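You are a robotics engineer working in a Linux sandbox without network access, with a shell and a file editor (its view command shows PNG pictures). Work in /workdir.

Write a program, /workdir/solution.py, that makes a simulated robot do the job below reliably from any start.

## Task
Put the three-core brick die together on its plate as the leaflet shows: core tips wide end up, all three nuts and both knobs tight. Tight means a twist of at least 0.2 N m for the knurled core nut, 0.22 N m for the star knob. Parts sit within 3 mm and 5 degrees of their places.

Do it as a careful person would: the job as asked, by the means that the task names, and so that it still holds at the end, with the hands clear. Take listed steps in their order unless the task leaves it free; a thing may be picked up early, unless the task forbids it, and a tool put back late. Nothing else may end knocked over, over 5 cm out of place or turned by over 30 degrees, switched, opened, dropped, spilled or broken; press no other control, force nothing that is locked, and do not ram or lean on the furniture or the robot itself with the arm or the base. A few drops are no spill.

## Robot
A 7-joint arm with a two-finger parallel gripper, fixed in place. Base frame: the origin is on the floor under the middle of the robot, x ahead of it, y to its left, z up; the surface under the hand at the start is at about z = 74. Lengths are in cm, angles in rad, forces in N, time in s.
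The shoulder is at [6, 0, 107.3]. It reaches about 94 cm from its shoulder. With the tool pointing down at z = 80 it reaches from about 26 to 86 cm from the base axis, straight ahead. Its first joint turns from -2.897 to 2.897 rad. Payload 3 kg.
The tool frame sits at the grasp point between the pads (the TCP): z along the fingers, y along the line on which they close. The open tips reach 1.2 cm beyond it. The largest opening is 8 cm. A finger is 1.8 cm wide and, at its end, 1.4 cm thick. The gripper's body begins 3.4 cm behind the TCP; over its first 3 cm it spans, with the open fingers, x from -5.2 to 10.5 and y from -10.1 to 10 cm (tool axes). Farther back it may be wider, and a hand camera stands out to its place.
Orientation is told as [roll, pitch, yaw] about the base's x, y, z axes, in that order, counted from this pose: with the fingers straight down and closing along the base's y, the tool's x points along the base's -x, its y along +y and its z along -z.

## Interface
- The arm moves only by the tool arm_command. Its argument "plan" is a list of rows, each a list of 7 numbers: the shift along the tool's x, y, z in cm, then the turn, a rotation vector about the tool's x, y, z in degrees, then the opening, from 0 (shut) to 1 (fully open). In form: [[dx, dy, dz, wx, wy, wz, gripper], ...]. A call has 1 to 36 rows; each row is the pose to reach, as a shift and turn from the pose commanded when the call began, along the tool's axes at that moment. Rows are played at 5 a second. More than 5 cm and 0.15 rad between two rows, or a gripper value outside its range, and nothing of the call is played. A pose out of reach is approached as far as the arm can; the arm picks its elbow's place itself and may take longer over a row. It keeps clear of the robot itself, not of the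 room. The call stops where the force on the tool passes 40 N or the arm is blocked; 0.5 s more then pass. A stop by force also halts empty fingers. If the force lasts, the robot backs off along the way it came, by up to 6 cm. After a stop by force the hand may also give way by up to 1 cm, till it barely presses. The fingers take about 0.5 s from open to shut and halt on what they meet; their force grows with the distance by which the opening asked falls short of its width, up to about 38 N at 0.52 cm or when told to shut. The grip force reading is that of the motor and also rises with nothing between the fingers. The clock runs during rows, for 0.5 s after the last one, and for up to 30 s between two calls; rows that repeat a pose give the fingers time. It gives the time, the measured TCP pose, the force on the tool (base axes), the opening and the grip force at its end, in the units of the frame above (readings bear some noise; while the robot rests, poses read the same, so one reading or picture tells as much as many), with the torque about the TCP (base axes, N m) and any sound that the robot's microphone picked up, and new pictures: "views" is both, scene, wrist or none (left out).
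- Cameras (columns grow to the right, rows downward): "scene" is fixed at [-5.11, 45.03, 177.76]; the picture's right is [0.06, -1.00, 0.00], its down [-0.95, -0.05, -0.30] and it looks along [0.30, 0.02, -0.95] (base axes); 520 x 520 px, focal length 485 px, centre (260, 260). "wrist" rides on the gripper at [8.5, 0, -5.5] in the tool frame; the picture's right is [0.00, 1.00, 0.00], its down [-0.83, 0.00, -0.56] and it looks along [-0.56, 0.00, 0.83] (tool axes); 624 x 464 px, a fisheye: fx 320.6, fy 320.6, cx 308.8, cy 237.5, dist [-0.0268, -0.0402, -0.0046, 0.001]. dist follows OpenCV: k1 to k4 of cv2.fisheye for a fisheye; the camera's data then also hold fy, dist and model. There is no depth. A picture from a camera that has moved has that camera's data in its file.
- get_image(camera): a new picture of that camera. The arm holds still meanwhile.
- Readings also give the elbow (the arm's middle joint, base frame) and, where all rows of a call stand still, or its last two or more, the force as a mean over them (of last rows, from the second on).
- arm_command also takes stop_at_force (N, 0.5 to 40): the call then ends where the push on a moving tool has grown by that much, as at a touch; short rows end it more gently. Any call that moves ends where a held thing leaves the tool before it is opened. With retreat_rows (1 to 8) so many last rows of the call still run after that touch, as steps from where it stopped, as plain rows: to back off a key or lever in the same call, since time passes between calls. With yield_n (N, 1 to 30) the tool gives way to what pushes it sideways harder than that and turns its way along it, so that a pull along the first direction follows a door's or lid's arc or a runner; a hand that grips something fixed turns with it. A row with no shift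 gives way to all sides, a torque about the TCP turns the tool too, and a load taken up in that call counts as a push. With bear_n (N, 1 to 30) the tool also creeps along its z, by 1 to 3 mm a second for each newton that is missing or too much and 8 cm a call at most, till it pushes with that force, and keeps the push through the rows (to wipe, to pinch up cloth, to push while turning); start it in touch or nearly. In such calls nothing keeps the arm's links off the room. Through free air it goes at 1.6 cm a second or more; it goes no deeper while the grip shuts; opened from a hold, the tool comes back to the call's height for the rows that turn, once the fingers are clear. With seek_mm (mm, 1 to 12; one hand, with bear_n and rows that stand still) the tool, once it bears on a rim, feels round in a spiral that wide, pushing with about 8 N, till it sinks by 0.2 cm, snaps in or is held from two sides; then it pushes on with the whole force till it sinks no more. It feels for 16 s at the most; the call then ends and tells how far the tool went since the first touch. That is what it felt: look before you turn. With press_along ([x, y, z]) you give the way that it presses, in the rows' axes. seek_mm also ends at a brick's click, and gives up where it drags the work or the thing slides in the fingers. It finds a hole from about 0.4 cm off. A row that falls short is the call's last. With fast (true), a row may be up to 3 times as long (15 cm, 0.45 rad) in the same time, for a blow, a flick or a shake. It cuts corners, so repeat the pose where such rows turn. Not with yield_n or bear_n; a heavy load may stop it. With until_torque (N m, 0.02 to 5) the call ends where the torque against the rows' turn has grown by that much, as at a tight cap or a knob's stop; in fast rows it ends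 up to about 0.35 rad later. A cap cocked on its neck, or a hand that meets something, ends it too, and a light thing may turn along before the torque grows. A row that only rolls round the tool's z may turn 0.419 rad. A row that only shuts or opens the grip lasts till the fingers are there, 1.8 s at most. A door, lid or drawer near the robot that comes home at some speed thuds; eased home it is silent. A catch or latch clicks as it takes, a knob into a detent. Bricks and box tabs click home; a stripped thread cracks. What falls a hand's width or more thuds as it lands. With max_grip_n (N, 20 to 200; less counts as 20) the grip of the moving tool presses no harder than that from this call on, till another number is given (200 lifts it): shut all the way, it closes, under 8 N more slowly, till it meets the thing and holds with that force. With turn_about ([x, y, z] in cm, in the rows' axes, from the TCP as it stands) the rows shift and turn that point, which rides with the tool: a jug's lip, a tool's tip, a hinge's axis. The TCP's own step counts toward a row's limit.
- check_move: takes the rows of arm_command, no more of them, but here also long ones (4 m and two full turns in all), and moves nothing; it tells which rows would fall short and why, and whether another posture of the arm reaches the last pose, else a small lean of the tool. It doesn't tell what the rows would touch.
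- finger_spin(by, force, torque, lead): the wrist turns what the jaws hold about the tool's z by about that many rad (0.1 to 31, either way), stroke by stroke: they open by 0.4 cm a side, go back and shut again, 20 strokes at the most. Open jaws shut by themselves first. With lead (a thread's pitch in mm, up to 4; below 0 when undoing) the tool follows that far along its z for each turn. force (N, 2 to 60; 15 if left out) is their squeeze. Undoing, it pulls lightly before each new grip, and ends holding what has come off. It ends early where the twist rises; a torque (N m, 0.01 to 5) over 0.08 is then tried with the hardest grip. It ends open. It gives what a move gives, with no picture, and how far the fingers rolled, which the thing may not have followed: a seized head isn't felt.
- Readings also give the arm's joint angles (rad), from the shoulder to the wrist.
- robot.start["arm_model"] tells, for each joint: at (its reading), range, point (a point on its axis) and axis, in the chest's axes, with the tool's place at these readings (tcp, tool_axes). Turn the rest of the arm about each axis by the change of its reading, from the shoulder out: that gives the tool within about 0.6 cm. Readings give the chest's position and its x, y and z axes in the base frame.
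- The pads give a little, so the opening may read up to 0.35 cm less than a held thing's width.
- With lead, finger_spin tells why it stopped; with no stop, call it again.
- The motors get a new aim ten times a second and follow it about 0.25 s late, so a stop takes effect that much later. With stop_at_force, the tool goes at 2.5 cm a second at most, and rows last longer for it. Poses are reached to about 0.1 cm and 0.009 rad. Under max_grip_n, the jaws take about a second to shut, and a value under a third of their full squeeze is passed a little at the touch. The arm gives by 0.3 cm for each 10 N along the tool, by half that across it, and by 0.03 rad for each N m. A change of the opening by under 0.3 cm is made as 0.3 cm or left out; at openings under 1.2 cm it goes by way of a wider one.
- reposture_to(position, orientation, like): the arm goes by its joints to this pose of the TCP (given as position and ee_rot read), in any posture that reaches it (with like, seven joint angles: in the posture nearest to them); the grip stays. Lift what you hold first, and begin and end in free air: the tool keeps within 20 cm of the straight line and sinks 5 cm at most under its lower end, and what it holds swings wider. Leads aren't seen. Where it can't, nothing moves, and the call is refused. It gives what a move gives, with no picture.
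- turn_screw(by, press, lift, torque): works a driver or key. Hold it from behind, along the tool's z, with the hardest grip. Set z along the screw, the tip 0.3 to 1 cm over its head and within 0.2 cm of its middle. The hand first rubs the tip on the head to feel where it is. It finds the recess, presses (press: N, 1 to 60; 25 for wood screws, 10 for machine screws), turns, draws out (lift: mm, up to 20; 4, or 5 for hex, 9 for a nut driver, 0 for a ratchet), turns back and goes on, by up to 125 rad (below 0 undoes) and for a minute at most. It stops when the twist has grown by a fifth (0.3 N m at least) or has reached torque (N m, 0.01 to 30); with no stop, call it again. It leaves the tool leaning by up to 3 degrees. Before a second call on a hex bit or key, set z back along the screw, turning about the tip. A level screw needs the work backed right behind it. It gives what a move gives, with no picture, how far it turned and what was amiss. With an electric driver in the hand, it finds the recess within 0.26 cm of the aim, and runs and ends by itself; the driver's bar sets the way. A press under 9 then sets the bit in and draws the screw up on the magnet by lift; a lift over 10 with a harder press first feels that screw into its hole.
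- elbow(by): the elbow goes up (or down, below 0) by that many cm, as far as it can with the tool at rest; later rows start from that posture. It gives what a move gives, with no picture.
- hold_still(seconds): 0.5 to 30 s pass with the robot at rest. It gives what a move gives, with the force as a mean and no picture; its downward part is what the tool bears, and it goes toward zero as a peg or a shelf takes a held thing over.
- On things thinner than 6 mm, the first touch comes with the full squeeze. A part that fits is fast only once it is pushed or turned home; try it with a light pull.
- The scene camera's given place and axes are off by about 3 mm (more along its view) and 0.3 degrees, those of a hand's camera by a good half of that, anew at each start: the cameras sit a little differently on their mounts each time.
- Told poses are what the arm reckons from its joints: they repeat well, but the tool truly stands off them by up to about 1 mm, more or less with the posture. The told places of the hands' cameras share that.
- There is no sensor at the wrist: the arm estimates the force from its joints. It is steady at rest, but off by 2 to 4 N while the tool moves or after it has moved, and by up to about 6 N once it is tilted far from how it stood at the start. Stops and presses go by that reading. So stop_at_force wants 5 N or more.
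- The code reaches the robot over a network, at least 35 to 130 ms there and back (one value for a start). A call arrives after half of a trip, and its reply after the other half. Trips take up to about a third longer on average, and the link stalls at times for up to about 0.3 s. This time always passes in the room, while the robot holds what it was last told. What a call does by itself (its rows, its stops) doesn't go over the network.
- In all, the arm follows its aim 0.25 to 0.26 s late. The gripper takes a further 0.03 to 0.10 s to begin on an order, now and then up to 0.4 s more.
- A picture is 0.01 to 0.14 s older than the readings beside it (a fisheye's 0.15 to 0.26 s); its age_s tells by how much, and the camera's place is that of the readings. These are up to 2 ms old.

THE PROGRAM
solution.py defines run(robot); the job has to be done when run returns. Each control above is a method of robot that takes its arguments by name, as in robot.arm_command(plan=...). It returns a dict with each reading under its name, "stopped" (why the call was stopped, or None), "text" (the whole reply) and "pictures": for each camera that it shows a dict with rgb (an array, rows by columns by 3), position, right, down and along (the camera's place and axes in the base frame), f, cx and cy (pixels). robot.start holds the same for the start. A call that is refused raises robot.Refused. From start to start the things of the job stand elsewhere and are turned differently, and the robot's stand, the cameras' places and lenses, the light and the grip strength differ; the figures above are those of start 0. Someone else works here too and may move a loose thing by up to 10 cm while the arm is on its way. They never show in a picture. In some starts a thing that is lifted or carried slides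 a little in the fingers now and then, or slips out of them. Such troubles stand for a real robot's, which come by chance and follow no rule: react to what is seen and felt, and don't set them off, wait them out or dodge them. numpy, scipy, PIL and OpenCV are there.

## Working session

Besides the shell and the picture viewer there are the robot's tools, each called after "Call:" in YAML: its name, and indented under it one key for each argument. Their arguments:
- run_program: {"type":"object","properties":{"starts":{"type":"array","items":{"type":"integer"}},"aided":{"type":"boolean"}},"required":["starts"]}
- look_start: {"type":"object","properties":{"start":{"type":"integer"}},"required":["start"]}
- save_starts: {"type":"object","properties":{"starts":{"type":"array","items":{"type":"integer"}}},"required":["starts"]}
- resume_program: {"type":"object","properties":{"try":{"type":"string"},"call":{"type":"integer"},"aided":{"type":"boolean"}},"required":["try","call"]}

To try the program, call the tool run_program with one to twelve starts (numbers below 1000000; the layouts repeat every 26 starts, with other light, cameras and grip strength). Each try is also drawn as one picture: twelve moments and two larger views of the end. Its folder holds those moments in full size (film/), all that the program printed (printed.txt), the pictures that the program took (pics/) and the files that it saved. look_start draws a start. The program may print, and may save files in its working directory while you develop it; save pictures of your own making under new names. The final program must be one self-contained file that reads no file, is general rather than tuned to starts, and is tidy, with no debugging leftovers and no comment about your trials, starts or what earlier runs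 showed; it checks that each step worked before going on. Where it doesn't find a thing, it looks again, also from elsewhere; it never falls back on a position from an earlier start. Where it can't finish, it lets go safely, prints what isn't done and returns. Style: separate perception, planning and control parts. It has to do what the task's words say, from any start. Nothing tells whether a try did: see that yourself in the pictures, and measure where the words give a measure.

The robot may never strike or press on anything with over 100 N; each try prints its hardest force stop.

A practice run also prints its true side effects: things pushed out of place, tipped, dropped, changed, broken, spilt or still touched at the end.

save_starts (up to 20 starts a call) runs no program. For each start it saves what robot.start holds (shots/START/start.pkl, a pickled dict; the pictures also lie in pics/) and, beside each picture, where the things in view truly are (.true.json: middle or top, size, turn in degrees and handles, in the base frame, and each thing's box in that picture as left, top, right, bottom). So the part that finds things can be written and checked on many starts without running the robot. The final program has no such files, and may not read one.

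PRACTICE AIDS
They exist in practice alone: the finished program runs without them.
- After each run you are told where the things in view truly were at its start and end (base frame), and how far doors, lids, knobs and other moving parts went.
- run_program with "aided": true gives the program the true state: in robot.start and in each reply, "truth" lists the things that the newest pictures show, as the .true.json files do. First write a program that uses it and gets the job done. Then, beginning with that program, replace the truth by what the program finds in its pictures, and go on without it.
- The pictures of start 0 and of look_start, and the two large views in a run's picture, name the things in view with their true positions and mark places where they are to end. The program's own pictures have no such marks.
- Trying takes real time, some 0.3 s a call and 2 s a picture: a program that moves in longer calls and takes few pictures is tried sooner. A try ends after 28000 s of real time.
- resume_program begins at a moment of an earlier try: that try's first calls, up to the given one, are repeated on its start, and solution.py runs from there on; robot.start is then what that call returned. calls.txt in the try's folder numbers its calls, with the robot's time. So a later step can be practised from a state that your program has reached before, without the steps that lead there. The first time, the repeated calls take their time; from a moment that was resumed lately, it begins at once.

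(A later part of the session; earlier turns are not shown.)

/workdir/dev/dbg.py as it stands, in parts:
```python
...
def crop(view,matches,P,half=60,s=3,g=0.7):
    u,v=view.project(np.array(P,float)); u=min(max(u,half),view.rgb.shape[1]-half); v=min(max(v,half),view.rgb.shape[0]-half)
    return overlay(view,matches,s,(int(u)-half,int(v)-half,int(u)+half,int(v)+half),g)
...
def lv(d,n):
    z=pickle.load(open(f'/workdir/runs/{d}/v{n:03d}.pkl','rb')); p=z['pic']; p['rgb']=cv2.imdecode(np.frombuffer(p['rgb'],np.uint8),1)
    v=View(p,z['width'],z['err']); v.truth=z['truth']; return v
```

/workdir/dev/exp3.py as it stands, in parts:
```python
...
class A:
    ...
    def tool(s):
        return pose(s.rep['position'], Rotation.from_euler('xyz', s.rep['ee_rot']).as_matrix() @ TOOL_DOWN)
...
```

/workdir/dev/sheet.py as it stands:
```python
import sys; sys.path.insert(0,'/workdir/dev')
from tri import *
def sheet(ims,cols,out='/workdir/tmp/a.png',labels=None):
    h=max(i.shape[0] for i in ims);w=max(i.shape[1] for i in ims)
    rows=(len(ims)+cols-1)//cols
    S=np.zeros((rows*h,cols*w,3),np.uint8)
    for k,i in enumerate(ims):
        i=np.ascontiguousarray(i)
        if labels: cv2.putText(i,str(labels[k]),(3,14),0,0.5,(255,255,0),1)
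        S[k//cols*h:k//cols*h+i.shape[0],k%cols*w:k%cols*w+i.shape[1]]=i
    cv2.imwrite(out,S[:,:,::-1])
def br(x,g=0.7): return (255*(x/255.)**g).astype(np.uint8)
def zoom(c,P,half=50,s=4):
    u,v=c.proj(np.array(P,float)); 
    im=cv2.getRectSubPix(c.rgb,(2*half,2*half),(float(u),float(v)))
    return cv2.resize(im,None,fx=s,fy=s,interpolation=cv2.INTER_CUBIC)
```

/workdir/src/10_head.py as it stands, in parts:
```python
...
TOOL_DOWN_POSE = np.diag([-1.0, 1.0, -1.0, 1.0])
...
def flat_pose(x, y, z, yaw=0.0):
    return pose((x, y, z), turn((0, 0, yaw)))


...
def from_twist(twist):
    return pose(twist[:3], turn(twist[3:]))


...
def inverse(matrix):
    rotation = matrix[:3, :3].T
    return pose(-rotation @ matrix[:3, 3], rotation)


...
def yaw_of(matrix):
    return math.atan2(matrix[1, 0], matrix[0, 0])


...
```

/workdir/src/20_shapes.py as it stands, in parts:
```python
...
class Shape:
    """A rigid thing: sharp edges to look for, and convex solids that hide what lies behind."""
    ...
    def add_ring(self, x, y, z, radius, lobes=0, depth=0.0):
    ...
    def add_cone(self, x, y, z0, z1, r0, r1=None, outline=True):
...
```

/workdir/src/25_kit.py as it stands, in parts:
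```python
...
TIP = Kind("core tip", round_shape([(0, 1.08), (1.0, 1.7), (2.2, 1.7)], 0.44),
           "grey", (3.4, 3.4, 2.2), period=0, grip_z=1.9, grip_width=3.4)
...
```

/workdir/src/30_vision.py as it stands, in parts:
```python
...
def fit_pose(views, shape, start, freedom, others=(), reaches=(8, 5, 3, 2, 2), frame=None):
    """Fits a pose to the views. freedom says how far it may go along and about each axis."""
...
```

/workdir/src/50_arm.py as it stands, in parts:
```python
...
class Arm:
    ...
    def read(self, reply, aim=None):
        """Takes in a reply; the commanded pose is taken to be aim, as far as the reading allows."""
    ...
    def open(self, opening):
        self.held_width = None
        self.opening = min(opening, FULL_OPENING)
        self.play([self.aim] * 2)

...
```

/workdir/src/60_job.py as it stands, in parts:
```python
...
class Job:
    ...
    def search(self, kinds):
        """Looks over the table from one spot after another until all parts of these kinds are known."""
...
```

View /workdir/runs/009_start0/film.png

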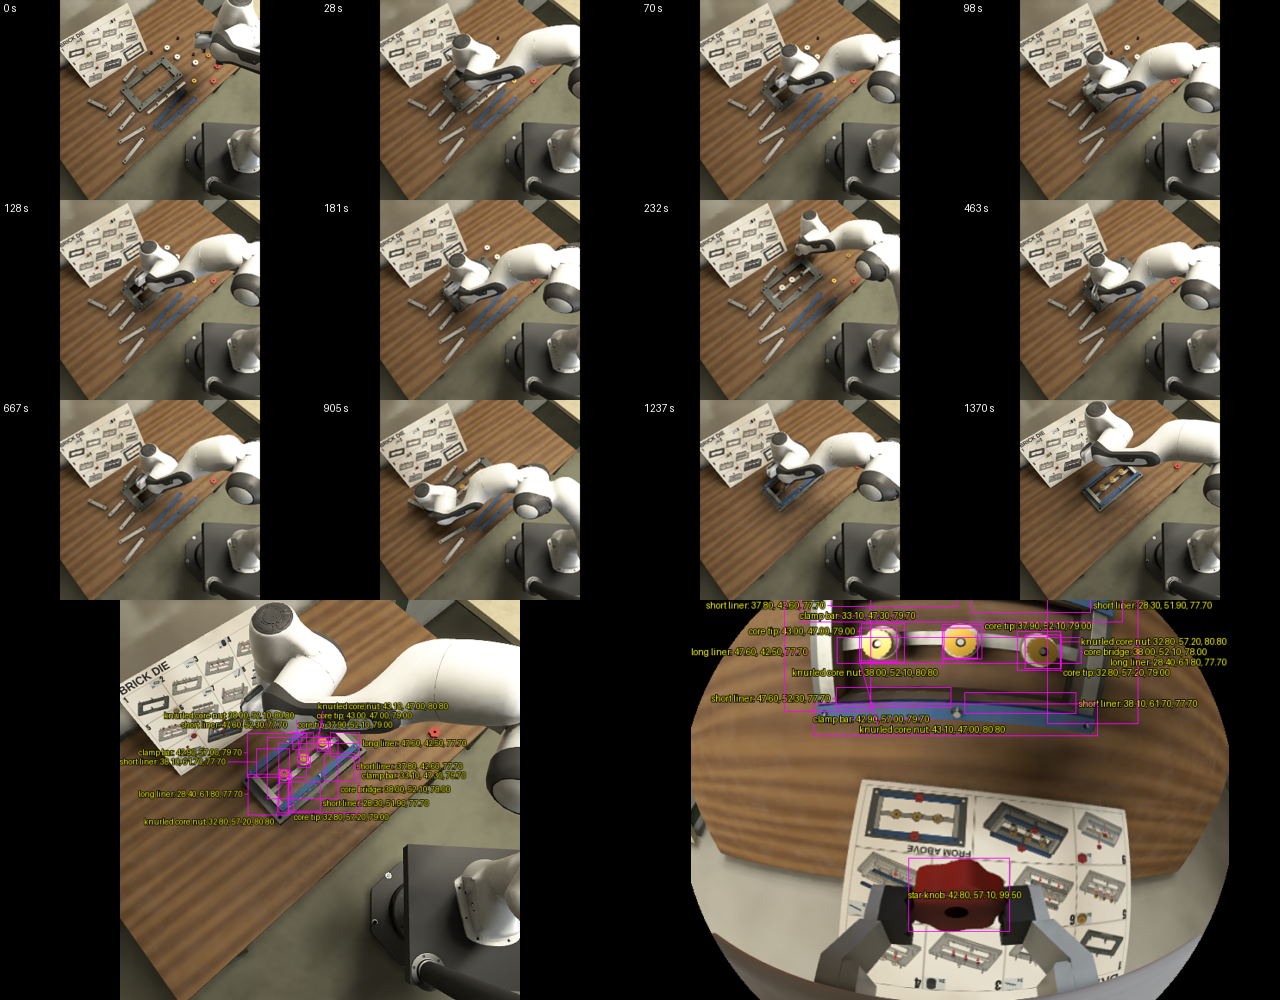

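```bash
cd /workdir; cat runs/009_start0/log.txt | cut -c1-150 | grep -v '(v0\|(v1' | sed -n '191,262p' | grep -v '^      over\|seen\|width'; cat runs/009_start0/printed.txt; grep -n -i 'force' runs/009_start0/calls.txt | head; head -5 runs/009_start0/calls.txt
```

```text
      plate 0.87 170 [-1 1 -3 0 1 1]
      sits 0.99 103 [-0 -3 0 1 0 1]
long liner [13.6  0. ] t 994.0
   Grip [-1.21 59.16 74.  ] r 60 turn 0.84 [0. 0.] open 4.0 cost 0.2
      at part 0.86 0.86 [0 -4 268 -0 -3 1]
      in hand long liner firm 0.76 [0 0 0 0 -2 1] loose 0.78 [0 0 1 -1 -3 1]
      plate 0.75 127 [-0 3 -0 -0 -1 0]
      stopped: stopped in row 8: the force on the tool changed by as much as was asked; the commanded pose now lies on the ro [47.62, 42.56, 81.76] [0
      down 2.87 [0.4, -1.6, -6.1] [0.1, -0.15, 0.08] [2 -2 299 -2 -6 2]
      in hand long liner firm 0.57 [-1 0 1 0 -3 1] loose 0.73 [1 -0 -1 -1 -14 1]
      plate 0.75 129 [-1 1 1 0 -1 0]
      down 0.01 [0.5, -2.1, -2.5] [0.18, -0.09, 0.03] [1 2 13 0 -1 -1]
      plate 0.85 204 [1 2 -0 0 -1 0]
      sits 0.97 74 [0 2 -4 -1 -0 -0]
long liner [-13.6   0. ] t 1029.9
   Grip [ 6.62 60.87 73.99] r 61 turn 0.61 [0. 0.] open 4.0 cost 0.6
      at part 0.83 0.83 [1 3 276 5 -0 0]
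      in hand long liner firm 0.72 [2 0 0 0 -2 -1] loose 0.76 [2 -0 1 1 -4 -1]
      plate 0.73 136 [2 3 0 0 0 1]
      down 0.01 [0.3, -1.1, -3.4] [0.05, -0.03, 0.14] [5 1 13 -0 -2 2]
      plate 0.84 191 [3 1 1 1 -0 0]
      sits 0.89 80 [5 2 0 -1 1 2]
clamp bar [0.  6.9] t 1058.1
   Push [23.49 41.13 74.01] r 45 turn 2.92 [0. 0.] open 6.0 cost 0.0
   Grip [20.34 36.07 73.99] r 39 turn 1.15 [0. 0.] open 4.0 cost 0.9
      at part 1.00 1.00 [8 -7 137 6 1 0]
      in hand clamp bar firm 1.00 [0 1 0 -0 1 -0] loose 1.00 [2 1 -0 -0 2 -0]
      plate 0.73 57 [2 -5 -2 0 0 1]
      down 0.02 [1.1, -1.2, 0.8] [-0.03, 0.2, 0.07] [-4 -3 14 3 -1 -1]
      plate 0.79 131 [5 0 2 0 0 -1]
      sits 0.97 120 [0 1 0 -0 0 1]
clamp bar [ 0.  -6.9] t 1095.7
   Push [21.29 43.27 74.02] r 46 turn 2.86 [0. 0.] open 6.0 cost 0.0
   Grip [19.52 40.79 74.03] r 43 turn 1.25 [0. 0.] open 4.0 cost 0.8
      at part 0.99 1.00 [3 -1 135 3 3 0]
      in hand clamp bar firm 1.00 [0 1 1 -0 0 0] loose 1.00 [-2 1 3 -0 3 0]
      plate 0.64 27 [-1 -1 -1 -0 -0 0]
      down 0.03 [0.7, 0.1, 1.1] [-0.03, 0.29, 0.28] [3 -4 15 0 -1 -3]
      plate 0.75 101 [-1 1 -3 0 0 0]
      sits 1.00 120 [0 -0 6 0 -0 -2]
star knob [0.  6.9] t 1135.0
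   Grip [41.32 15.73 74.01] r 39 turn 1.83 [0. 0.] open 5.5 cost 0.3
      at part 0.68 0.63 [11 -3 125 5 1 2113]
      in hand star knob firm 0.50 [-1 -0 -1 -0 2 69] loose 0.65 [-2 0 -0 -1 26 -1]
      plate 0.42 11 [0 -8 -1 -0 0 -0]
      down 0.91 [-2.1, -3.2, 8.2] [-0.14, 0.06, 0.17] [-4 5 38 0 -1 -1]
      in hand star knob firm 0.72 [1 0 1 0 2 -4] loose 0.73 [-2 0 3 0 2 -2]
      plate 0.78 21 [2 -8 -2 -0 -0 0]
      down 0.92 [-0.8, -1.6, 7.3] [-0.11, 0.0, 0.13] [-3 4 39 -2 -0 -2]
      in hand star knob firm 0.69 [0 -0 1 0 2 8] loose 0.70 [0 -0 1 0 8 9]
      plate 0.35 20 [2 2 0 0 -0 0]
      down 0.90 [0.2, -1.8, 8.3] [0.07, 0.13, 0.17] [-3 -1 37 -2 -3 -2]
star knob: the star knob did not go on to its seat
star knob: the star knob did not go on to its seat
star knob: the star knob did not go on to its seat
star knob: the star knob did not go on to its seat
star knob: the star knob did not go on to its seat
star knob: the star knob did not go on to its seat
star knob: the star knob did not go on to its seat
star knob: the star knob did not go on to its seat
Not done: the star knob could not be mounted.
1 4.2 s arm_command
2 5.2 s arm_command
3 8.2 s arm_command
4 9.2 s arm_command
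5 13.7 s arm_command
```

```bash
cd /workdir; head -40 runs/009_start8/log.txt | cut -c1-170;  grep -n 'spin\|down\|nut \[' runs/009_start3/log.txt | cut -c1-170 | head -40
```

```text
      (v001)
plate 0.838017552129287 [54.02  4.65 73.91]
      (v002)
      (v003)
      (v004)
      (v005)
      (v006)
leaflet [34 2112 0 -0 0 41] mount [ 0.28 -0.17 -0.15  0.    0.    0.  ] plate [53.7   5.   74.   -0.   -0.   -1.57]
      (v007)
  survey -26 -9 [1, 0, 0, 0, 4, 2, 1, 0]
      (v008)
  survey 26 -9 [1, 2, 3, 3, 4, 2, 2, 2]
      (v009)
  survey 0 -9 [1, 3, 3, 3, 4, 2, 2, 2]
core bridge [0. 0.] t 50.0
   Grip [41.6 13.8 74. ] r 38 turn -0.32 [0. 0.] open 3.0 cost 0.1
      (v010)
      seen (0.51, array([-0.02,  0.26,  0.  ]))
      (v011)
      at part 0.47 0.47 [6 -4 445 0 2 -1571]
      width 0.78
      (v012)
      in hand core bridge firm 0.60 [-1 -1 1 2 -1 -0] loose 0.71 [-4 -2 8 -0 -11 -2]
      plate 0.91 431 [1 0 4 0 0 0]
      over [-0 -8 -6 -4 2 5]
      down 0.04 [-1.9, 0.2, 2.6] [-0.12, -0.06, 0.04] [2 -0 16 -4 2 5]
      (v013)
      plate 0.90 702 [0 -0 1 -0 1 1]
      sits 0.72 250 [-4 -2 -0 2 -2 0]
core sleeve [-7.2  0. ] t 76.2
   Grip [ 47.79 -21.69  74.  ] r 47 turn 0.52 [0. 0.] open 4.0 cost 0.1
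      (v014)
      seen (0.86, array([-0.02, -0.07, -0.  ]))
      (v015)
      at part 0.87 0.85 [7 -5 191 -1 -4 41]
      width 1.71
      (v016)
      in hand core sleeve firm 0.92 [-1 -1 -1 -0 0 -0] loose 0.92 [-4 -1 0 -1 -2 -0]
      plate 0.87 634 [-1 3 0 1 -0 -1]
      over [-1 -2 -2 -4 -1 -2]
26:      down 0.01 [0.5, -0.7, -1.2] [0.06, 0.06, 0.1] [-1 -7 13 -6 -0 -3]
41:      down 0.15 [-1.3, 0.2, 0.3] [-0.05, -0.08, 0.17] [1 -0 2 2 4 3]
56:      down 0.15 [1.2, -0.7, 0.5] [0.05, 0.11, 0.21] [2 2 2 0 1 -3]
80:      down 0.09 [-0.5, -1.5, 0.8] [0.16, -0.06, 0.01] [3 0 -4 0 3 -0]
96:      down 1.47 [-0.1, -0.6, -0.6] [0.11, -0.05, 0.11] [-1 3 159 -2 -3 -0]
101:      down 0.10 [1.1, 0.1, 4.3] [-0.12, 0.22, 0.04] [-4 3 22 1 2 1]
117:      down 1.47 [-1.7, -0.6, -1.4] [-0.01, -0.17, 0.0] [5 5 159 -0 -1 -5]
122:      down 0.09 [-1.1, -2.5, 4.7] [0.15, -0.03, 0.13] [3 -5 21 3 3 1]
146:      down 0.11 [-0.7, -2.3, 3.8] [0.02, 0.24, 0.17] [4 5 23 -1 -3 3]
150:core nut [-7.2  0. ] t 307.7
161:      down 0.84 [-1.2, -2.0, 6.3] [-0.13, 0.06, 0.07] [3 -4 31 -3 -4 2]
166:      down 0.83 [0.4, -3.3, 4.0] [0.2, 0.07, 0.02] [5 -2 30 -2 -4 3]
171:      down 0.82 [-2.2, -1.7, 4.5] [-0.01, -0.25, 0.09] [6 3 29 -0 -2 3]
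172:      spin 397.7 17.453 7 [36.43, 60.61, 82.01] [-0.005, 0.002, -1.044] None
173:      spin 466.6 18.85 7 [36.45, 60.62, 81.54] [0.01, 0.007, -1.051] None
175:      spin 501.5 3.386 4 [36.39, 60.56, 81.49] [0.002, -0.009, 1.4] it turns too hard, or the strokes slip, at about 0.33 N m
187:      down 1.36 [-1.8, -1.1, 0.1] [0.03, -0.08, 0.01] [5 -3 83 -0 0 -0]
193:      down 1.38 [-2.3, -0.2, -1.0] [-0.02, -0.26, 0.08] [0 -1 85 -1 1 -2]
199:      down 1.38 [-2.0, -1.4, -1.8] [0.13, -0.14, -0.02] [1 -12 85 -1 1 -0]
205:      down 1.41 [-1.1, -1.6, 0.2] [0.14, -0.12, 0.01] [-5 0 88 5 1 -2]
211:      down 1.38 [-2.2, -0.5, -0.4] [0.03, -0.14, 0.09] [7 -2 85 -1 -6 7]
217:      down 1.39 [-1.4, -0.8, 0.7] [0.06, -0.06, 0.08] [-2 -10 86 1 3 -3]
223:      down 1.41 [0.0, 0.1, 2.4] [0.0, -0.01, 0.14] [7 -2 88 -1 -5 -3]
229:      down 1.42 [-1.0, -0.6, 0.0] [-0.05, 0.11, -0.07] [1 -3 89 -6 1 4]
235:      down 1.37 [-2.2, -0.3, 0.9] [-0.08, -0.27, -0.01] [7 1 84 1 2 -3]
241:      down 1.38 [-1.9, -1.1, 0.3] [0.08, -0.1, 0.09] [-5 1 85 -2 3 4]
247:      down 1.38 [-1.5, -0.1, -0.1] [-0.03, 0.0, 0.09] [0 -1 85 -2 -4 4]
253:      down 1.36 [-0.2, -1.5, 0.5] [0.06, -0.04, 0.08] [0 -6 83 0 3 -5]
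259:      down 1.38 [-1.4, 0.2, 0.8] [-0.05, -0.13, 0.04] [2 -6 85 -2 -3 4]
264:      down 1.39 [-1.6, -4.1, 13.9] [0.07, -0.09, 0.1] [-1 14 86 3 -0 -7]
270:      down 1.33 [-0.5, -1.1, 0.1] [0.05, 0.03, 0.09] [-9 -2 80 -1 -1 2]
276:      down 1.36 [-2.0, -0.4, -0.6] [-0.06, -0.14, -0.05] [3 4 83 2 3 -6]
282:      down 1.36 [-3.0, 0.5, -0.8] [-0.07, -0.24, -0.03] [-1 -5 83 -3 -3 4]
288:      down 1.36 [-1.1, -0.2, -1.1] [-0.02, -0.05, 0.1] [-2 -6 83 0 0 2]
294:      down 1.37 [-1.0, -0.5, -0.2] [-0.12, -0.1, -0.04] [-3 2 84 0 -1 2]
300:      down 1.38 [-2.1, -0.3, 0.4] [-0.04, -0.16, -0.05] [-3 -4 85 -2 1 2]
306:      down 1.37 [-0.8, -1.0, 0.8] [0.02, -0.15, 0.03] [4 -4 84 -2 1 2]
312:      down 1.39 [-3.0, 0.2, 1.2] [-0.13, -0.27, -0.07] [-4 -2 86 -1 1 -0]
318:      down 1.37 [-0.1, -0.8, -0.5] [0.05, 0.11, -0.02] [-3 -5 84 -3 -4 -2]
324:      down 1.37 [-1.3, -2.9, -0.1] [0.18, -0.07, 0.07] [-4 -4 84 -1 -1 -1]
```

```bash
cd /workdir; sed -n 40,190p runs/009_start8/log.txt | cut -c1-170 | grep -v 'seen\|width\|over \|in hand\|      plate'; cat runs/009_start8/printed.txt | head -30
```

```text
      stopped: stopped in row 10: the force on the tool changed by as much as was asked; the commanded pose now lies on the r [53.79, 12.2, 81.29] [-0.3, 1.2, 1.9] 1.71
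      down 3.32 [-0.3, 1.2, 1.8] [0.13, 0.06, 0.33] [2 -1 319 0 1 -3]
      (v017)
      down 0.17 [0.3, 0.7, 2.5] [-0.18, 0.03, 0.2] [-1 -1 4 -1 2 -1]
      (v018)
      sits 0.76 30 [-1 1 1 -0 -0 -0]
core sleeve [0. 0.] t 111.3
   Grip [66.51 -1.56 74.  ] r 61 turn 0.00 [0. 0.] open 4.0 cost 0.0
      (v019)
      (v020)
      at part 0.90 0.87 [6 1 192 3 0 -23]
      (v021)
      stopped: stopped in row 11: the force on the tool changed by as much as was asked; the commanded pose now lies on the r [53.78, 5.02, 81.32] [1.4, 1.0, 2.2] 1.71
      down 3.32 [1.1, 0.9, 2.3] [-0.16, -0.05, -0.18] [3 1 319 3 0 -0]
      (v022)
      down 0.12 [0.6, 0.0, 1.8] [-0.05, 0.04, 0.19] [-0 4 -1 3 1 0]
      (v023)
      sits 0.85 31 [0 0 2 -0 0 0]
core sleeve [7.2 0. ] t 143.0
   Grip [ 45.12 -14.86  74.  ] r 42 turn -1.31 [0. 0.] open 4.0 cost 0.9
      (v024)
      (v025)
      at part 0.93 0.95 [3 -1 198 2 2 -1670]
      (v026)
      down 0.12 [-0.2, 1.0, 2.6] [-0.26, -0.13, 0.16] [-1 -5 -1 1 5 -2]
      (v027)
      sits 0.76 31 [1 0 5 -0 0 -0]
core tip [-7.2  0. ] t 171.1
   Grip [ 63.25 -17.24  74.  ] r 60 turn 0.00 [0. 0.] open 5.6 cost 0.1
      (v028)
      (v029)
      at part 0.74 0.65 [3 -6 188 -1 -3 -551]
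      (v030)
      stopped: stopped in row 11: the force on the tool changed by as much as was asked; the commanded pose now lies on the r [53.71, 12.2, 81.18] [-0.7, 0.2, 1.5] 3.31
      down 1.50 [-0.5, 0.3, 1.6] [-0.04, -0.1, 0.09] [-6 5 162 -4 2 2]
      (v031)
      stopped: stopped in row 10: the force on the tool changed by as much as was asked; the commanded pose now lies on the r [53.69, 12.27, 81.2] [-0.7, 2.2, 1.8] 3.31
      down 1.57 [-0.5, 2.2, 1.9] [-0.26, 0.02, 0.07] [3 3 169 5 1 -1]
      (v032)
      stopped: stopped in row 11: the force on the tool changed by as much as was asked; the commanded pose now lies on the r [53.65, 12.16, 81.18] [-0.1, 2.3, 1.7] 3.31
      down 1.52 [1.0, 2.2, 1.4] [-0.24, 0.0, 0.09] [-2 6 164 -1 -2 1]
      (v033)
      stopped: stopped in row 11: the force on the tool changed by as much as was asked; the commanded pose now lies on the r [53.83, 12.16, 81.17] [-0.9, 0.4, 1.3] 3.31
      down 1.47 [-0.1, 0.1, -0.4] [-0.03, 0.07, 0.09] [-4 -5 159 1 -6 1]
      (v034)
      down 0.16 [-0.8, -0.1, 7.9] [-0.09, 0.21, 0.22] [-4 1 28 -6 0 -2]
      (v035)
      sits 0.96 64 [-4 1 -1 1 -1 -0]
core tip [0. 0.] t 226.6
   Grip [ 57.66 -17.48  73.99] r 55 turn -0.52 [0. 0.] open 5.6 cost 0.4
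      (v036)
      (v037)
      at part 0.74 0.64 [-5 2 190 -4 -2 -853]
      (v038)
      stopped: stopped in row 11: the force on the tool changed by as much as was asked; the commanded pose now lies on the r [53.72, 5.02, 81.19] [-1.0, 1.6, 0.5] 3.33
      down 1.51 [-1.3, 1.6, 0.5] [-0.13, -0.17, 0.13] [1 1 163 -2 5 -0]
      (v039)
      stopped: stopped in row 11: the force on the tool changed by as much as was asked; the commanded pose now lies on the r [53.73, 5.01, 81.24] [0.0, 1.3, 0.6] 3.33
      down 1.56 [0.1, 1.3, 0.5] [-0.39, -0.03, 0.08] [0 -4 168 -1 4 -1]
      (v040)
      stopped: stopped in row 10: the force on the tool changed by as much as was asked; the commanded pose now lies on the r [53.62, 4.94, 81.2] [-0.3, 1.3, 1.6] 3.33
      down 1.51 [-0.5, 1.4, 1.2] [-0.21, -0.2, 0.01] [-2 1 163 -4 -4 -2]
      (v041)
      stopped: stopped in row 10: the force on the tool changed by as much as was asked; the commanded pose now lies on the r [53.79, 5.0, 81.24] [-1.0, 1.5, 2.4] 3.33
      down 1.54 [-1.0, 1.5, 2.1] [-0.18, -0.14, 0.03] [0 -2 166 2 2 -2]
      (v042)
      down 0.17 [-1.6, -0.2, 10.0] [-0.15, -0.24, 0.12] [3 -2 29 -4 -6 -1]
      (v043)
      sits 0.97 58 [-7 -1 -4 1 -2 0]
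core tip [7.2 0. ] t 283.2
   Grip [ 70.77 -29.27  74.  ] r 71 turn 0.26 [0. 0.] open 5.6 cost 0.1
      (v044)
      (v045)
      at part 0.82 0.74 [5 -9 180 4 1 -161]
      (v046)
      stopped: stopped in row 11: the force on the tool changed by as much as was asked; the commanded pose now lies on the r [53.74, -2.21, 81.15] [-1.6, 0.9, 1.8] 3.33
      down 1.49 [-0.1, 1.4, 1.5] [-0.11, -0.05, 0.15] [-8 0 161 2 1 5]
      (v047)
      down 0.09 [-1.8, 1.9, 8.4] [-0.08, 0.1, -0.09] [-6 -4 21 -0 -1 -5]
      (v048)
      sits 0.90 51 [3 -1 -2 1 1 -0]
core nut [-7.2  0. ] t 317.7
   Grip [ 39.63 -16.51  74.  ] r 37 turn 0.26 [0. 0.] open 4.9 cost 0.1
      (v049)
   Grip [ 34.51 -22.77  74.  ] r 36 turn 0.52 [0. 0.] open 4.9 cost 0.1
core nut: the core nut did not go on to its seat
core nut: the arm fell short
core nut: the core nut did not go on to its seat
core nut: the core nut did not go on to its seat
core nut: the core nut did not go on to its seat
core nut: the core nut did not go on to its seat
core nut: the core nut did not go on to its seat
core nut: the core nut did not go on to its seat
Not done: the core nut could not be mounted.
Traceback (most recent call last):
  File "solution.py", line 1496, in run
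    job.arm.rise(10)
    ~~~~~~~~~~~~^^^^
  File "solution.py", line 1193, in rise
    return self.move([raised(self.aim, min(height, 1.0)), raised(self.aim, height)], step=2.0)
           ~~~~~~~~~^^^^^^^^^^^^^^^^^^^^^^^^^^^^^^^^^^^^^^^^^^^^^^^^^^^^^^^^^^^^^^^^^^^^^^^^^^
  File "solution.py", line 1181, in move
    if self.play(rows[:count], **options)["stopped"]:
       ~~~~~~~~~^^^^^^^^^^^^^^^^^^^^^^^^^
  File "solution.py", line 1167, in play
    return self.read(self.robot.arm_command(plan=plan, **options), poses[-1])
           ~~~~~~~~~^^^^^^^^^^^^^^^^^^^^^^^^^^^^^^^^^^^^^^^^^^^^^^^^^^^^^^^^^
  File "solution.py", line 1152, in read
    raise Slipped("the part slipped out of the fingers")
<run_path>.Slipped: the part slipped out of the fingers
```

View /workdir/runs/009_start8/film.png

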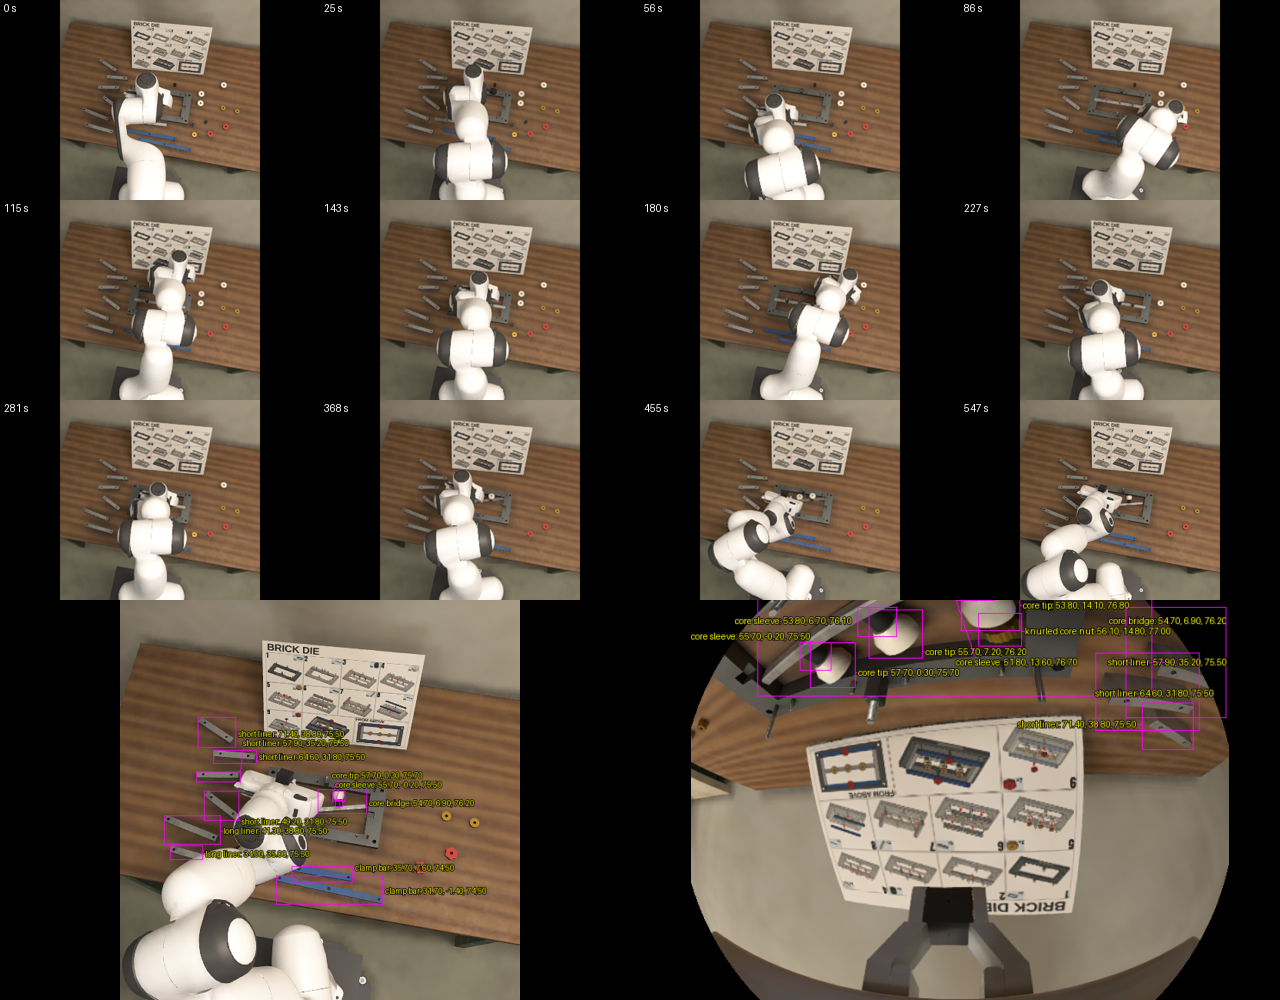

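```bash
cd /workdir; sed -n 186,290p runs/009_start8/log.txt | cut -c1-210 | sed 's/stopped: stopped in row \([0-9]*\): the force on the tool changed by as much as was asked; the commanded pose now lies on the r/STOP \1/' | grep -v 'seen\|width\|      plate\|(v'
```

```text
core nut [-7.2  0. ] t 317.7
   Grip [ 39.63 -16.51  74.  ] r 37 turn 0.26 [0. 0.] open 4.9 cost 0.1
   Grip [ 34.51 -22.77  74.  ] r 36 turn 0.52 [0. 0.] open 4.9 cost 0.1
      at part 0.78 0.78 [1 -2 124 2 -2 -154]
      in hand core nut firm 0.68 [-0 -1 0 0 0 -0] loose 0.68 [5 -1 -3 0 17 0]
      over [0 -4 8 3 1 0]
      down 0.87 [-3.3, 0.7, 11.2] [-0.26, -0.05, 0.17] [-3 2 34 2 1 0]
      in hand core nut firm 0.68 [0 -1 0 0 1 -0] loose 0.69 [3 -1 -1 -0 12 -0]
      over [-0 2 -2 3 1 0]
      down 0.86 [-2.6, 1.0, 10.7] [-0.15, 0.02, 0.23] [-4 5 33 2 2 0]
      in hand core nut firm 0.67 [0 -0 0 -0 0 0] loose 0.68 [-3 -0 2 -0 -1 -0]
      over [3 4 -1 3 2 0]
      down 0.86 [-1.9, 3.8, 9.7] [-0.19, 0.08, 0.03] [4 5 33 2 2 0]
      in hand core nut firm 0.61 [1 -1 2 0 0 0] loose 0.64 [-6 -1 7 -1 -2 0]
      over [1 -8 -6 -4 1 -2]
      down 0.90 [-2.5, -0.8, 7.8] [-0.24, 0.11, 0.07] [-4 4 37 -5 -1 -2]
      in hand core nut firm 0.62 [1 0 1 0 0 0] loose 0.67 [-3 0 5 -1 20 0]
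      over [8 -17 7 4 -2 -5]
      down 0.91 [-2.8, -5.3, 4.8] [-0.08, -0.24, 0.24] [-0 0 38 -5 -1 -3]
      in hand core nut firm 0.08 [0 -1 0 -0 -0 -0] loose 0.64 [-3 1 53 -1 197 -0]
      over [1 15 38 2 -8 6]
      STOP 4o [53.88, 12.27, 83.57] [-0.6, 1.6, -3.9] 2.53
      down 1.62 [-0.6, 0.7, -4.3] [-0.23, -0.21, 0.2] [18 13 109 2 -17 8]
      in hand core nut firm 0.24 [0 0 0 0 0 -0] loose 0.46 [-2 0 -5 -0 117 -0]
      over [-0 -0 18 4 2 -3]
      STOP 4o [53.7, 12.29, 83.49] [1.3, -0.1, -2.2] 2.53
      down 1.54 [-0.4, 3.1, -2.6] [-0.04, -0.16, 0.09] [7 -0 101 -7 -1 -1]
      in hand core nut firm 0.33 [0 -0 0 0 0 -0] loose 0.33 [-3 0 -4 -1 101 -0]
      over [3 14 12 -8 1 5]
      STOP 4o [53.61, 12.26, 83.48] [-0.6, 3.3, -1.7] 2.51
      down 1.52 [-0.6, 3.8, -2.6] [0.04, -0.07, 0.14] [6 15 99 -4 -2 8]
      in hand core nut firm 0.32 [0 -0 1 0 0 -0] loose 0.40 [-2 -1 -3 2 95 0]
      over [2 13 14 -0 -2 -3]
      STOP 4o [53.68, 12.29, 83.51] [-1.4, 2.6, -1.5] 2.51
      down 1.51 [-1.6, 3.2, -0.9] [0.08, -0.1, 0.19] [2 13 98 1 -5 -1]
      in hand core nut firm 0.32 [-0 0 0 -0 0 0] loose 0.48 [3 -0 5 1 -88 -0]
      over [8 1 7 -8 2 -0]
      STOP 3o [53.69, 12.28, 83.45] [-0.4, 2.0, -2.5] 2.51
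      down 1.44 [-0.7, 5.0, -3.1] [-0.16, 0.01, -0.02] [7 2 91 -3 1 4]
      in hand core nut firm 0.21 [0 0 0 0 -0 -0] loose 0.72 [-3 0 -7 2 241 0]
      over [-1 14 34 5 0 1]
      STOP 4o [53.69, 12.35, 83.66] [0.1, -0.7, -4.9] 2.51
      down 1.72 [-0.9, -0.4, -3.3] [-0.06, 0.0, 0.15] [3 15 119 1 1 1]
      in hand core nut firm 0.34 [0 -0 0 -0 0 0] loose 0.71 [-0 -0 -4 -2 126 -0]
      over [-6 19 38 8 1 3]
      STOP 4o [53.65, 12.35, 83.6] [-0.3, 3.8, -2.8] 2.51
      down 1.76 [0.3, 5.8, -3.0] [-0.17, -0.14, 0.07] [-3 18 123 1 2 1]
      in hand core nut firm 0.15 [-0 -0 -0 -0 0 0] loose 0.65 [7 -0 -26 1 -29 -0]
      over [2 25 56 -6 -4 3]
      STOP 4o [53.97, 12.44, 83.55] [-0.6, 3.7, -2.1] 2.51
      down 1.98 [-1.7, 8.1, -2.5] [-0.29, -0.17, 0.17] [-2 23 145 -7 -1 0]
      in hand core nut firm 0.35 [-0 -0 -0 0 -0 -0] loose 0.62 [2 0 -7 -1 -7 0]
      over [-4 23 54 -4 -6 1]
      STOP 4o [54.14, 12.47, 83.48] [-0.8, 3.0, -2.1] 2.51
      down 1.88 [-0.5, 2.1, -4.3] [-0.15, -0.2, 0.01] [11 28 135 4 -14 -1]
      in hand core nut firm 0.17 [0 0 0 0 -0 -0] loose 0.54 [0 -0 -1 -1 86 -0]
      over [1 15 43 3 0 5]
      STOP 4o [53.99, 12.45, 83.41] [-0.9, 2.3, -4.2] 2.51
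      down 1.82 [0.0, 4.0, -2.8] [-0.15, 0.03, 0.13] [-2 14 129 -4 -1 0]
      in hand core nut firm 0.46 [0 -0 0 0 -0 -0] loose 0.71 [-5 0 15 -1 64 -0]
      over [-12 22 50 4 -5 7]
      STOP 4o [53.93, 12.5, 83.46] [-0.2, 0.8, -4.4] 2.51
      down 1.82 [-0.4, 1.7, -0.9] [-0.22, -0.13, 0.14] [10 25 129 -3 -17 8]
      in hand core nut firm 0.51 [0 0 0 0 0 -0] loose 0.60 [-2 -0 66 1 49 0]
      over [2 25 40 -2 -10 5]
```

```bash
cd /workdir; sed 's/stopped: stopped in row \([0-9]*\): the force on the tool changed by as much as was asked; the commanded pose now lies on the r/STOP \1/' runs/009_start19/log.txt | cut -c1-200 | grep -v 'seen\|width\|      plate\|(v\|over \|survey\|at part' | head -60; grep -n 'stopped' runs/009_start0/log.txt | grep -v 'changed by\|twist' | cut -c1-200
```

```text
plate 0.8424375609066601 [ 44.8  -30.83  73.91]
leaflet [138 1880 1 0 -0 -63] mount [ 0.02  0.16 -0.   -0.    0.    0.  ] plate [ 45.06 -30.91  73.99   0.     0.    -2.36]
core bridge [0. 0.] t 52.1
   Grip [ 38.42 -19.48  74.  ] r 38 turn -0.27 [0. 0.] open 3.0 cost 0.0
      in hand core bridge firm 0.70 [0 2 -0 -0 -5 0] loose 0.71 [2 2 -1 0 -9 1]
      down -0.00 [-1.4, 0.9, -1.1] [-0.07, -0.26, 0.02] [2 -10 12 -3 -0 -2]
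      sits 0.68 244 [-3 3 3 2 -1 -0]
core sleeve [-7.2  0. ] t 78.9
   Grip [ 25.22 -45.42  74.  ] r 49 turn 0.26 [0. 0.] open 4.0 cost 0.1
      in hand core sleeve firm 0.84 [-1 2 -1 0 -0 0] loose 0.84 [-5 2 1 0 -0 0]
      down 0.10 [-1.2, -1.6, -0.1] [0.12, -0.26, 0.17] [-1 3 -3 2 -4 1]
      sits 0.69 31 [-1 0 3 -0 -0 -0]
core sleeve [0. 0.] t 107.2
   Grip [ 17.95 -47.04  74.  ] r 49 turn 0.26 [0. 0.] open 4.0 cost 0.1
      in hand core sleeve firm 0.93 [-1 2 -1 -0 -0 -0] loose 0.93 [1 2 -2 -1 -3 -0]
      down 0.05 [-0.1, -0.7, 0.8] [0.08, -0.04, 0.23] [6 0 -8 1 -5 -1]
      sits 0.77 34 [-5 0 6 -0 -1 -0]
core sleeve [7.2 0. ] t 137.3
   Grip [ 41.54 -67.83  74.  ] r 77 turn 1.83 [-0.3  0. ] open 4.0 cost 5.1
   aside [ 39.5  -67.69  74.  ]
      in hand core sleeve firm 0.88 [-1 2 -2 -0 0 0] loose 0.89 [-0 2 -3 -1 0 0]
   Grip [ 39.5  -67.69  74.  ] r 76 turn 1.57 [0. 0.] open 4.0 cost 1.3
      in hand core sleeve firm 0.97 [-1 2 -1 -0 0 0] loose 0.98 [-2 2 -1 -1 -3 0]
      down 0.07 [-1.1, -0.5, 0.8] [-0.03, -0.32, 0.25] [3 2 -6 0 -0 -3]
      sits 0.88 31 [-2 1 4 -0 -0 -0]
core tip [-7.2  0. ] t 187.0
   Grip [ 18.12 -39.92  74.  ] r 42 turn 0.26 [0. 0.] open 5.6 cost 0.1
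      in hand core tip firm 0.67 [-1 2 -2 -1 -1 -0] loose 0.91 [2 2 -10 -1 33 0]
      down 0.11 [-2.0, 1.2, 4.5] [-0.03, -0.11, 0.09] [0 0 23 -1 -2 0]
      sits 0.95 47 [-3 0 2 0 -1 -0]
core tip [0. 0.] t 213.8
   Grip [ 24.5  -53.13  74.  ] r 56 turn 0.52 [0. 0.] open 5.6 cost 0.1
      stopped: stopped in row 5: the held thing left the tool; the commanded pose is now the measured one [25.97, -51.43, 79.5] [-1.7, -2.9, -0.7] 0.0
   slipped at 229.2 [ 25.97 -51.43  79.5 ] plate frame [28.    1.03  5.51]
   Grip [ 32.57 -61.16  74.  ] r 67 turn 0.52 [0. 0.] open 5.6 cost 0.1
      in hand core tip firm 0.66 [-0 0 0 -0 -1 -0] loose 0.81 [-1 1 -5 -2 39 -0]
      down 0.06 [-3.2, 1.6, 4.9] [-0.28, -0.2, 0.12] [4 4 18 1 -2 1]
      sits 0.96 52 [-6 -1 1 0 -2 0]
core tip [7.2 0. ] t 260.2
   Grip [ 22.35 -55.13  74.  ] r 58 turn 0.52 [0. 0.] open 5.6 cost 0.1
   Grip [ 22.4  -55.13  74.  ] r 58 turn 0.52 [0. 0.] open 5.6 cost 0.1
   Grip [ 22.4  -55.09  74.  ] r 57 turn 0.52 [0. 0.] open 5.6 cost 0.1
   Grip [ 22.38 -55.08  74.  ] r 57 turn 0.52 [0. 0.] open 5.6 cost 0.1
   Grip [ 22.41 -55.1   74.  ] r 57 turn 0.52 [0. 0.] open 5.6 cost 0.1
   Grip [ 22.41 -55.14  74.  ] r 58 turn 0.52 [0. 0.] open 5.6 cost 0.1
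   Grip [ 22.37 -55.08  74.  ] r 57 turn 0.52 [0. 0.] open 5.6 cost 0.1
413:      stopped: stopped in row 3: the force on the tool passed its limit at 40 N (the readings are from after the stop); the c [42.91, 57.08, 82.8] [0.5, -1.4, 0.7] 3.29
519:      stopped: stopped in row 3: the force on the tool passed its limit at 40 N (the readings are from after the stop); the c [42.97, 57.13, 83.03] [0.2, -0.9, 0.2] 3.29
```

```bash
cd /workdir; cat > dev/t1.py <<'E'
from dbg import *
import re
L=open('/workdir/runs/009_start0/log.txt').read().split('\n')
ns=[]
for i,l in enumerate(L):
    if 'in hand core tip' in l or 'in hand star knob' in l or 'in hand core nut' in l: ns.append((int(re.search(r'v(\d+)',L[i-1]).group(1)),l.split()[3]))
print(ns[:14])
ims=[]
for d,n in [('009_start0',ns[0][0]),('009_start0',ns[0][0]-1),('009_start0',ns[6][0]),('009_start0',ns[9][0]),('009_start8',30),('009_start8',29)]:
    v=lv(d,n); ims.append(crop(v,[],v.tool[:3,3]+(0,0,-0.8),75,3))
sheet(ims,3)
E
cd dev && python t1.py
```

```text
[(28, 'tip'), (32, 'tip'), (33, 'tip'), (37, 'tip'), (38, 'tip'), (39, 'tip'), (43, 'nut'), (47, 'nut'), (51, 'nut'), (93, 'knob'), (94, 'knob'), (95, 'knob'), (96, 'knob'), (97, 'knob')]
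```

View /workdir/tmp/a.png

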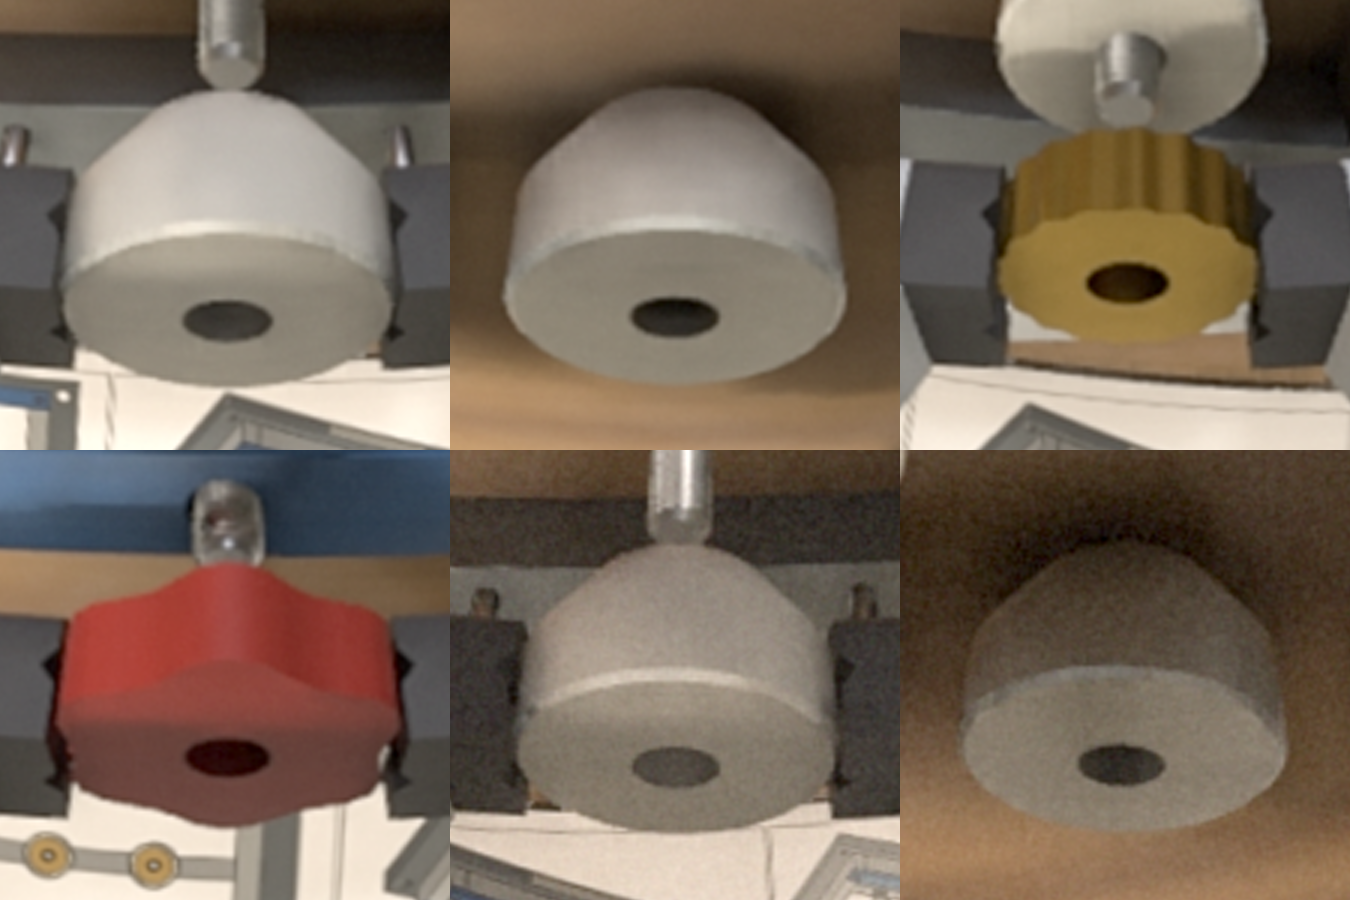

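```bash
cd /workdir; cat > dev/t2.py <<'E'
from dbg import *
import re
from scipy.optimize import minimize
def cases(name):
    out=[]
    for d in ('009_start0','009_start3','009_start8','009_start19'):
        L=open(f'/workdir/runs/{d}/log.txt').read().split('\n'); cur=None; k=0
        for i,l in enumerate(L):
            if l and l[0]!=' ': cur=l
            if 'at part' in l and cur.startswith(name) and k<3:
                n=int(re.search(r'v(\d+)',L[i-1]).group(1)); k+=1
                t=np.array(re.search(r'\[(.*)\]',l).group(1).split(),float)/[100,100,100,1000,1000,1000]
                a,b=lv(d,n-1),lv(d,n)
                P=b.tool@from_twist(t)@inverse(TOOL_DOWN_POSE)
                if abs(t[4])<0.1: out.append((d,n,[a,b],flat_pose(P[0,3],P[1,3],74,yaw_of(P))))
    return out
def tipshape(p):
    rb,zk,rm,zc,rt,h,bore=p
    s=Shape()
    s.add_ring(0,0,h,rt); s.add_ring(0,0,h,bore); s.add_ring(0,0,0,rb); s.add_ring(0,0,zk,rm); s.add_ring(0,0,zc,rm)
    s.add_cone(0,0,0,zk,rb,rm); s.add_cone(0,0,zk,zc,rm,rm); s.add_cone(0,0,zc,h,rm,rt,outline=False)
    return s
if __name__=='__main__':
    C=cases('core tip'); print(len(C))
    ims=[]
    for d,n,vs,P in C[:1]+C[3:4]+C[9:10]:
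        f=fit_pose(vs,TIP.shape,P,np.array([.2,.2,.03,0,0,0]),(),(3,2,2))
        print(d,n,f.support)
        ims.append(crop(vs[1],f.edges,P[:3,3]+(0,0,1.2),70,4))
        ims.append(crop(vs[0],f.edges,P[:3,3]+(0,0,1.2),40,7))
    sheet(ims[::2]+ims[1::2],3)
E
cd dev && python t2.py
```

```text
11
009_start0 27 0.7517907023429871
009_start3 30 0.8128241896629333
009_start19 34 0.8641672730445862
```

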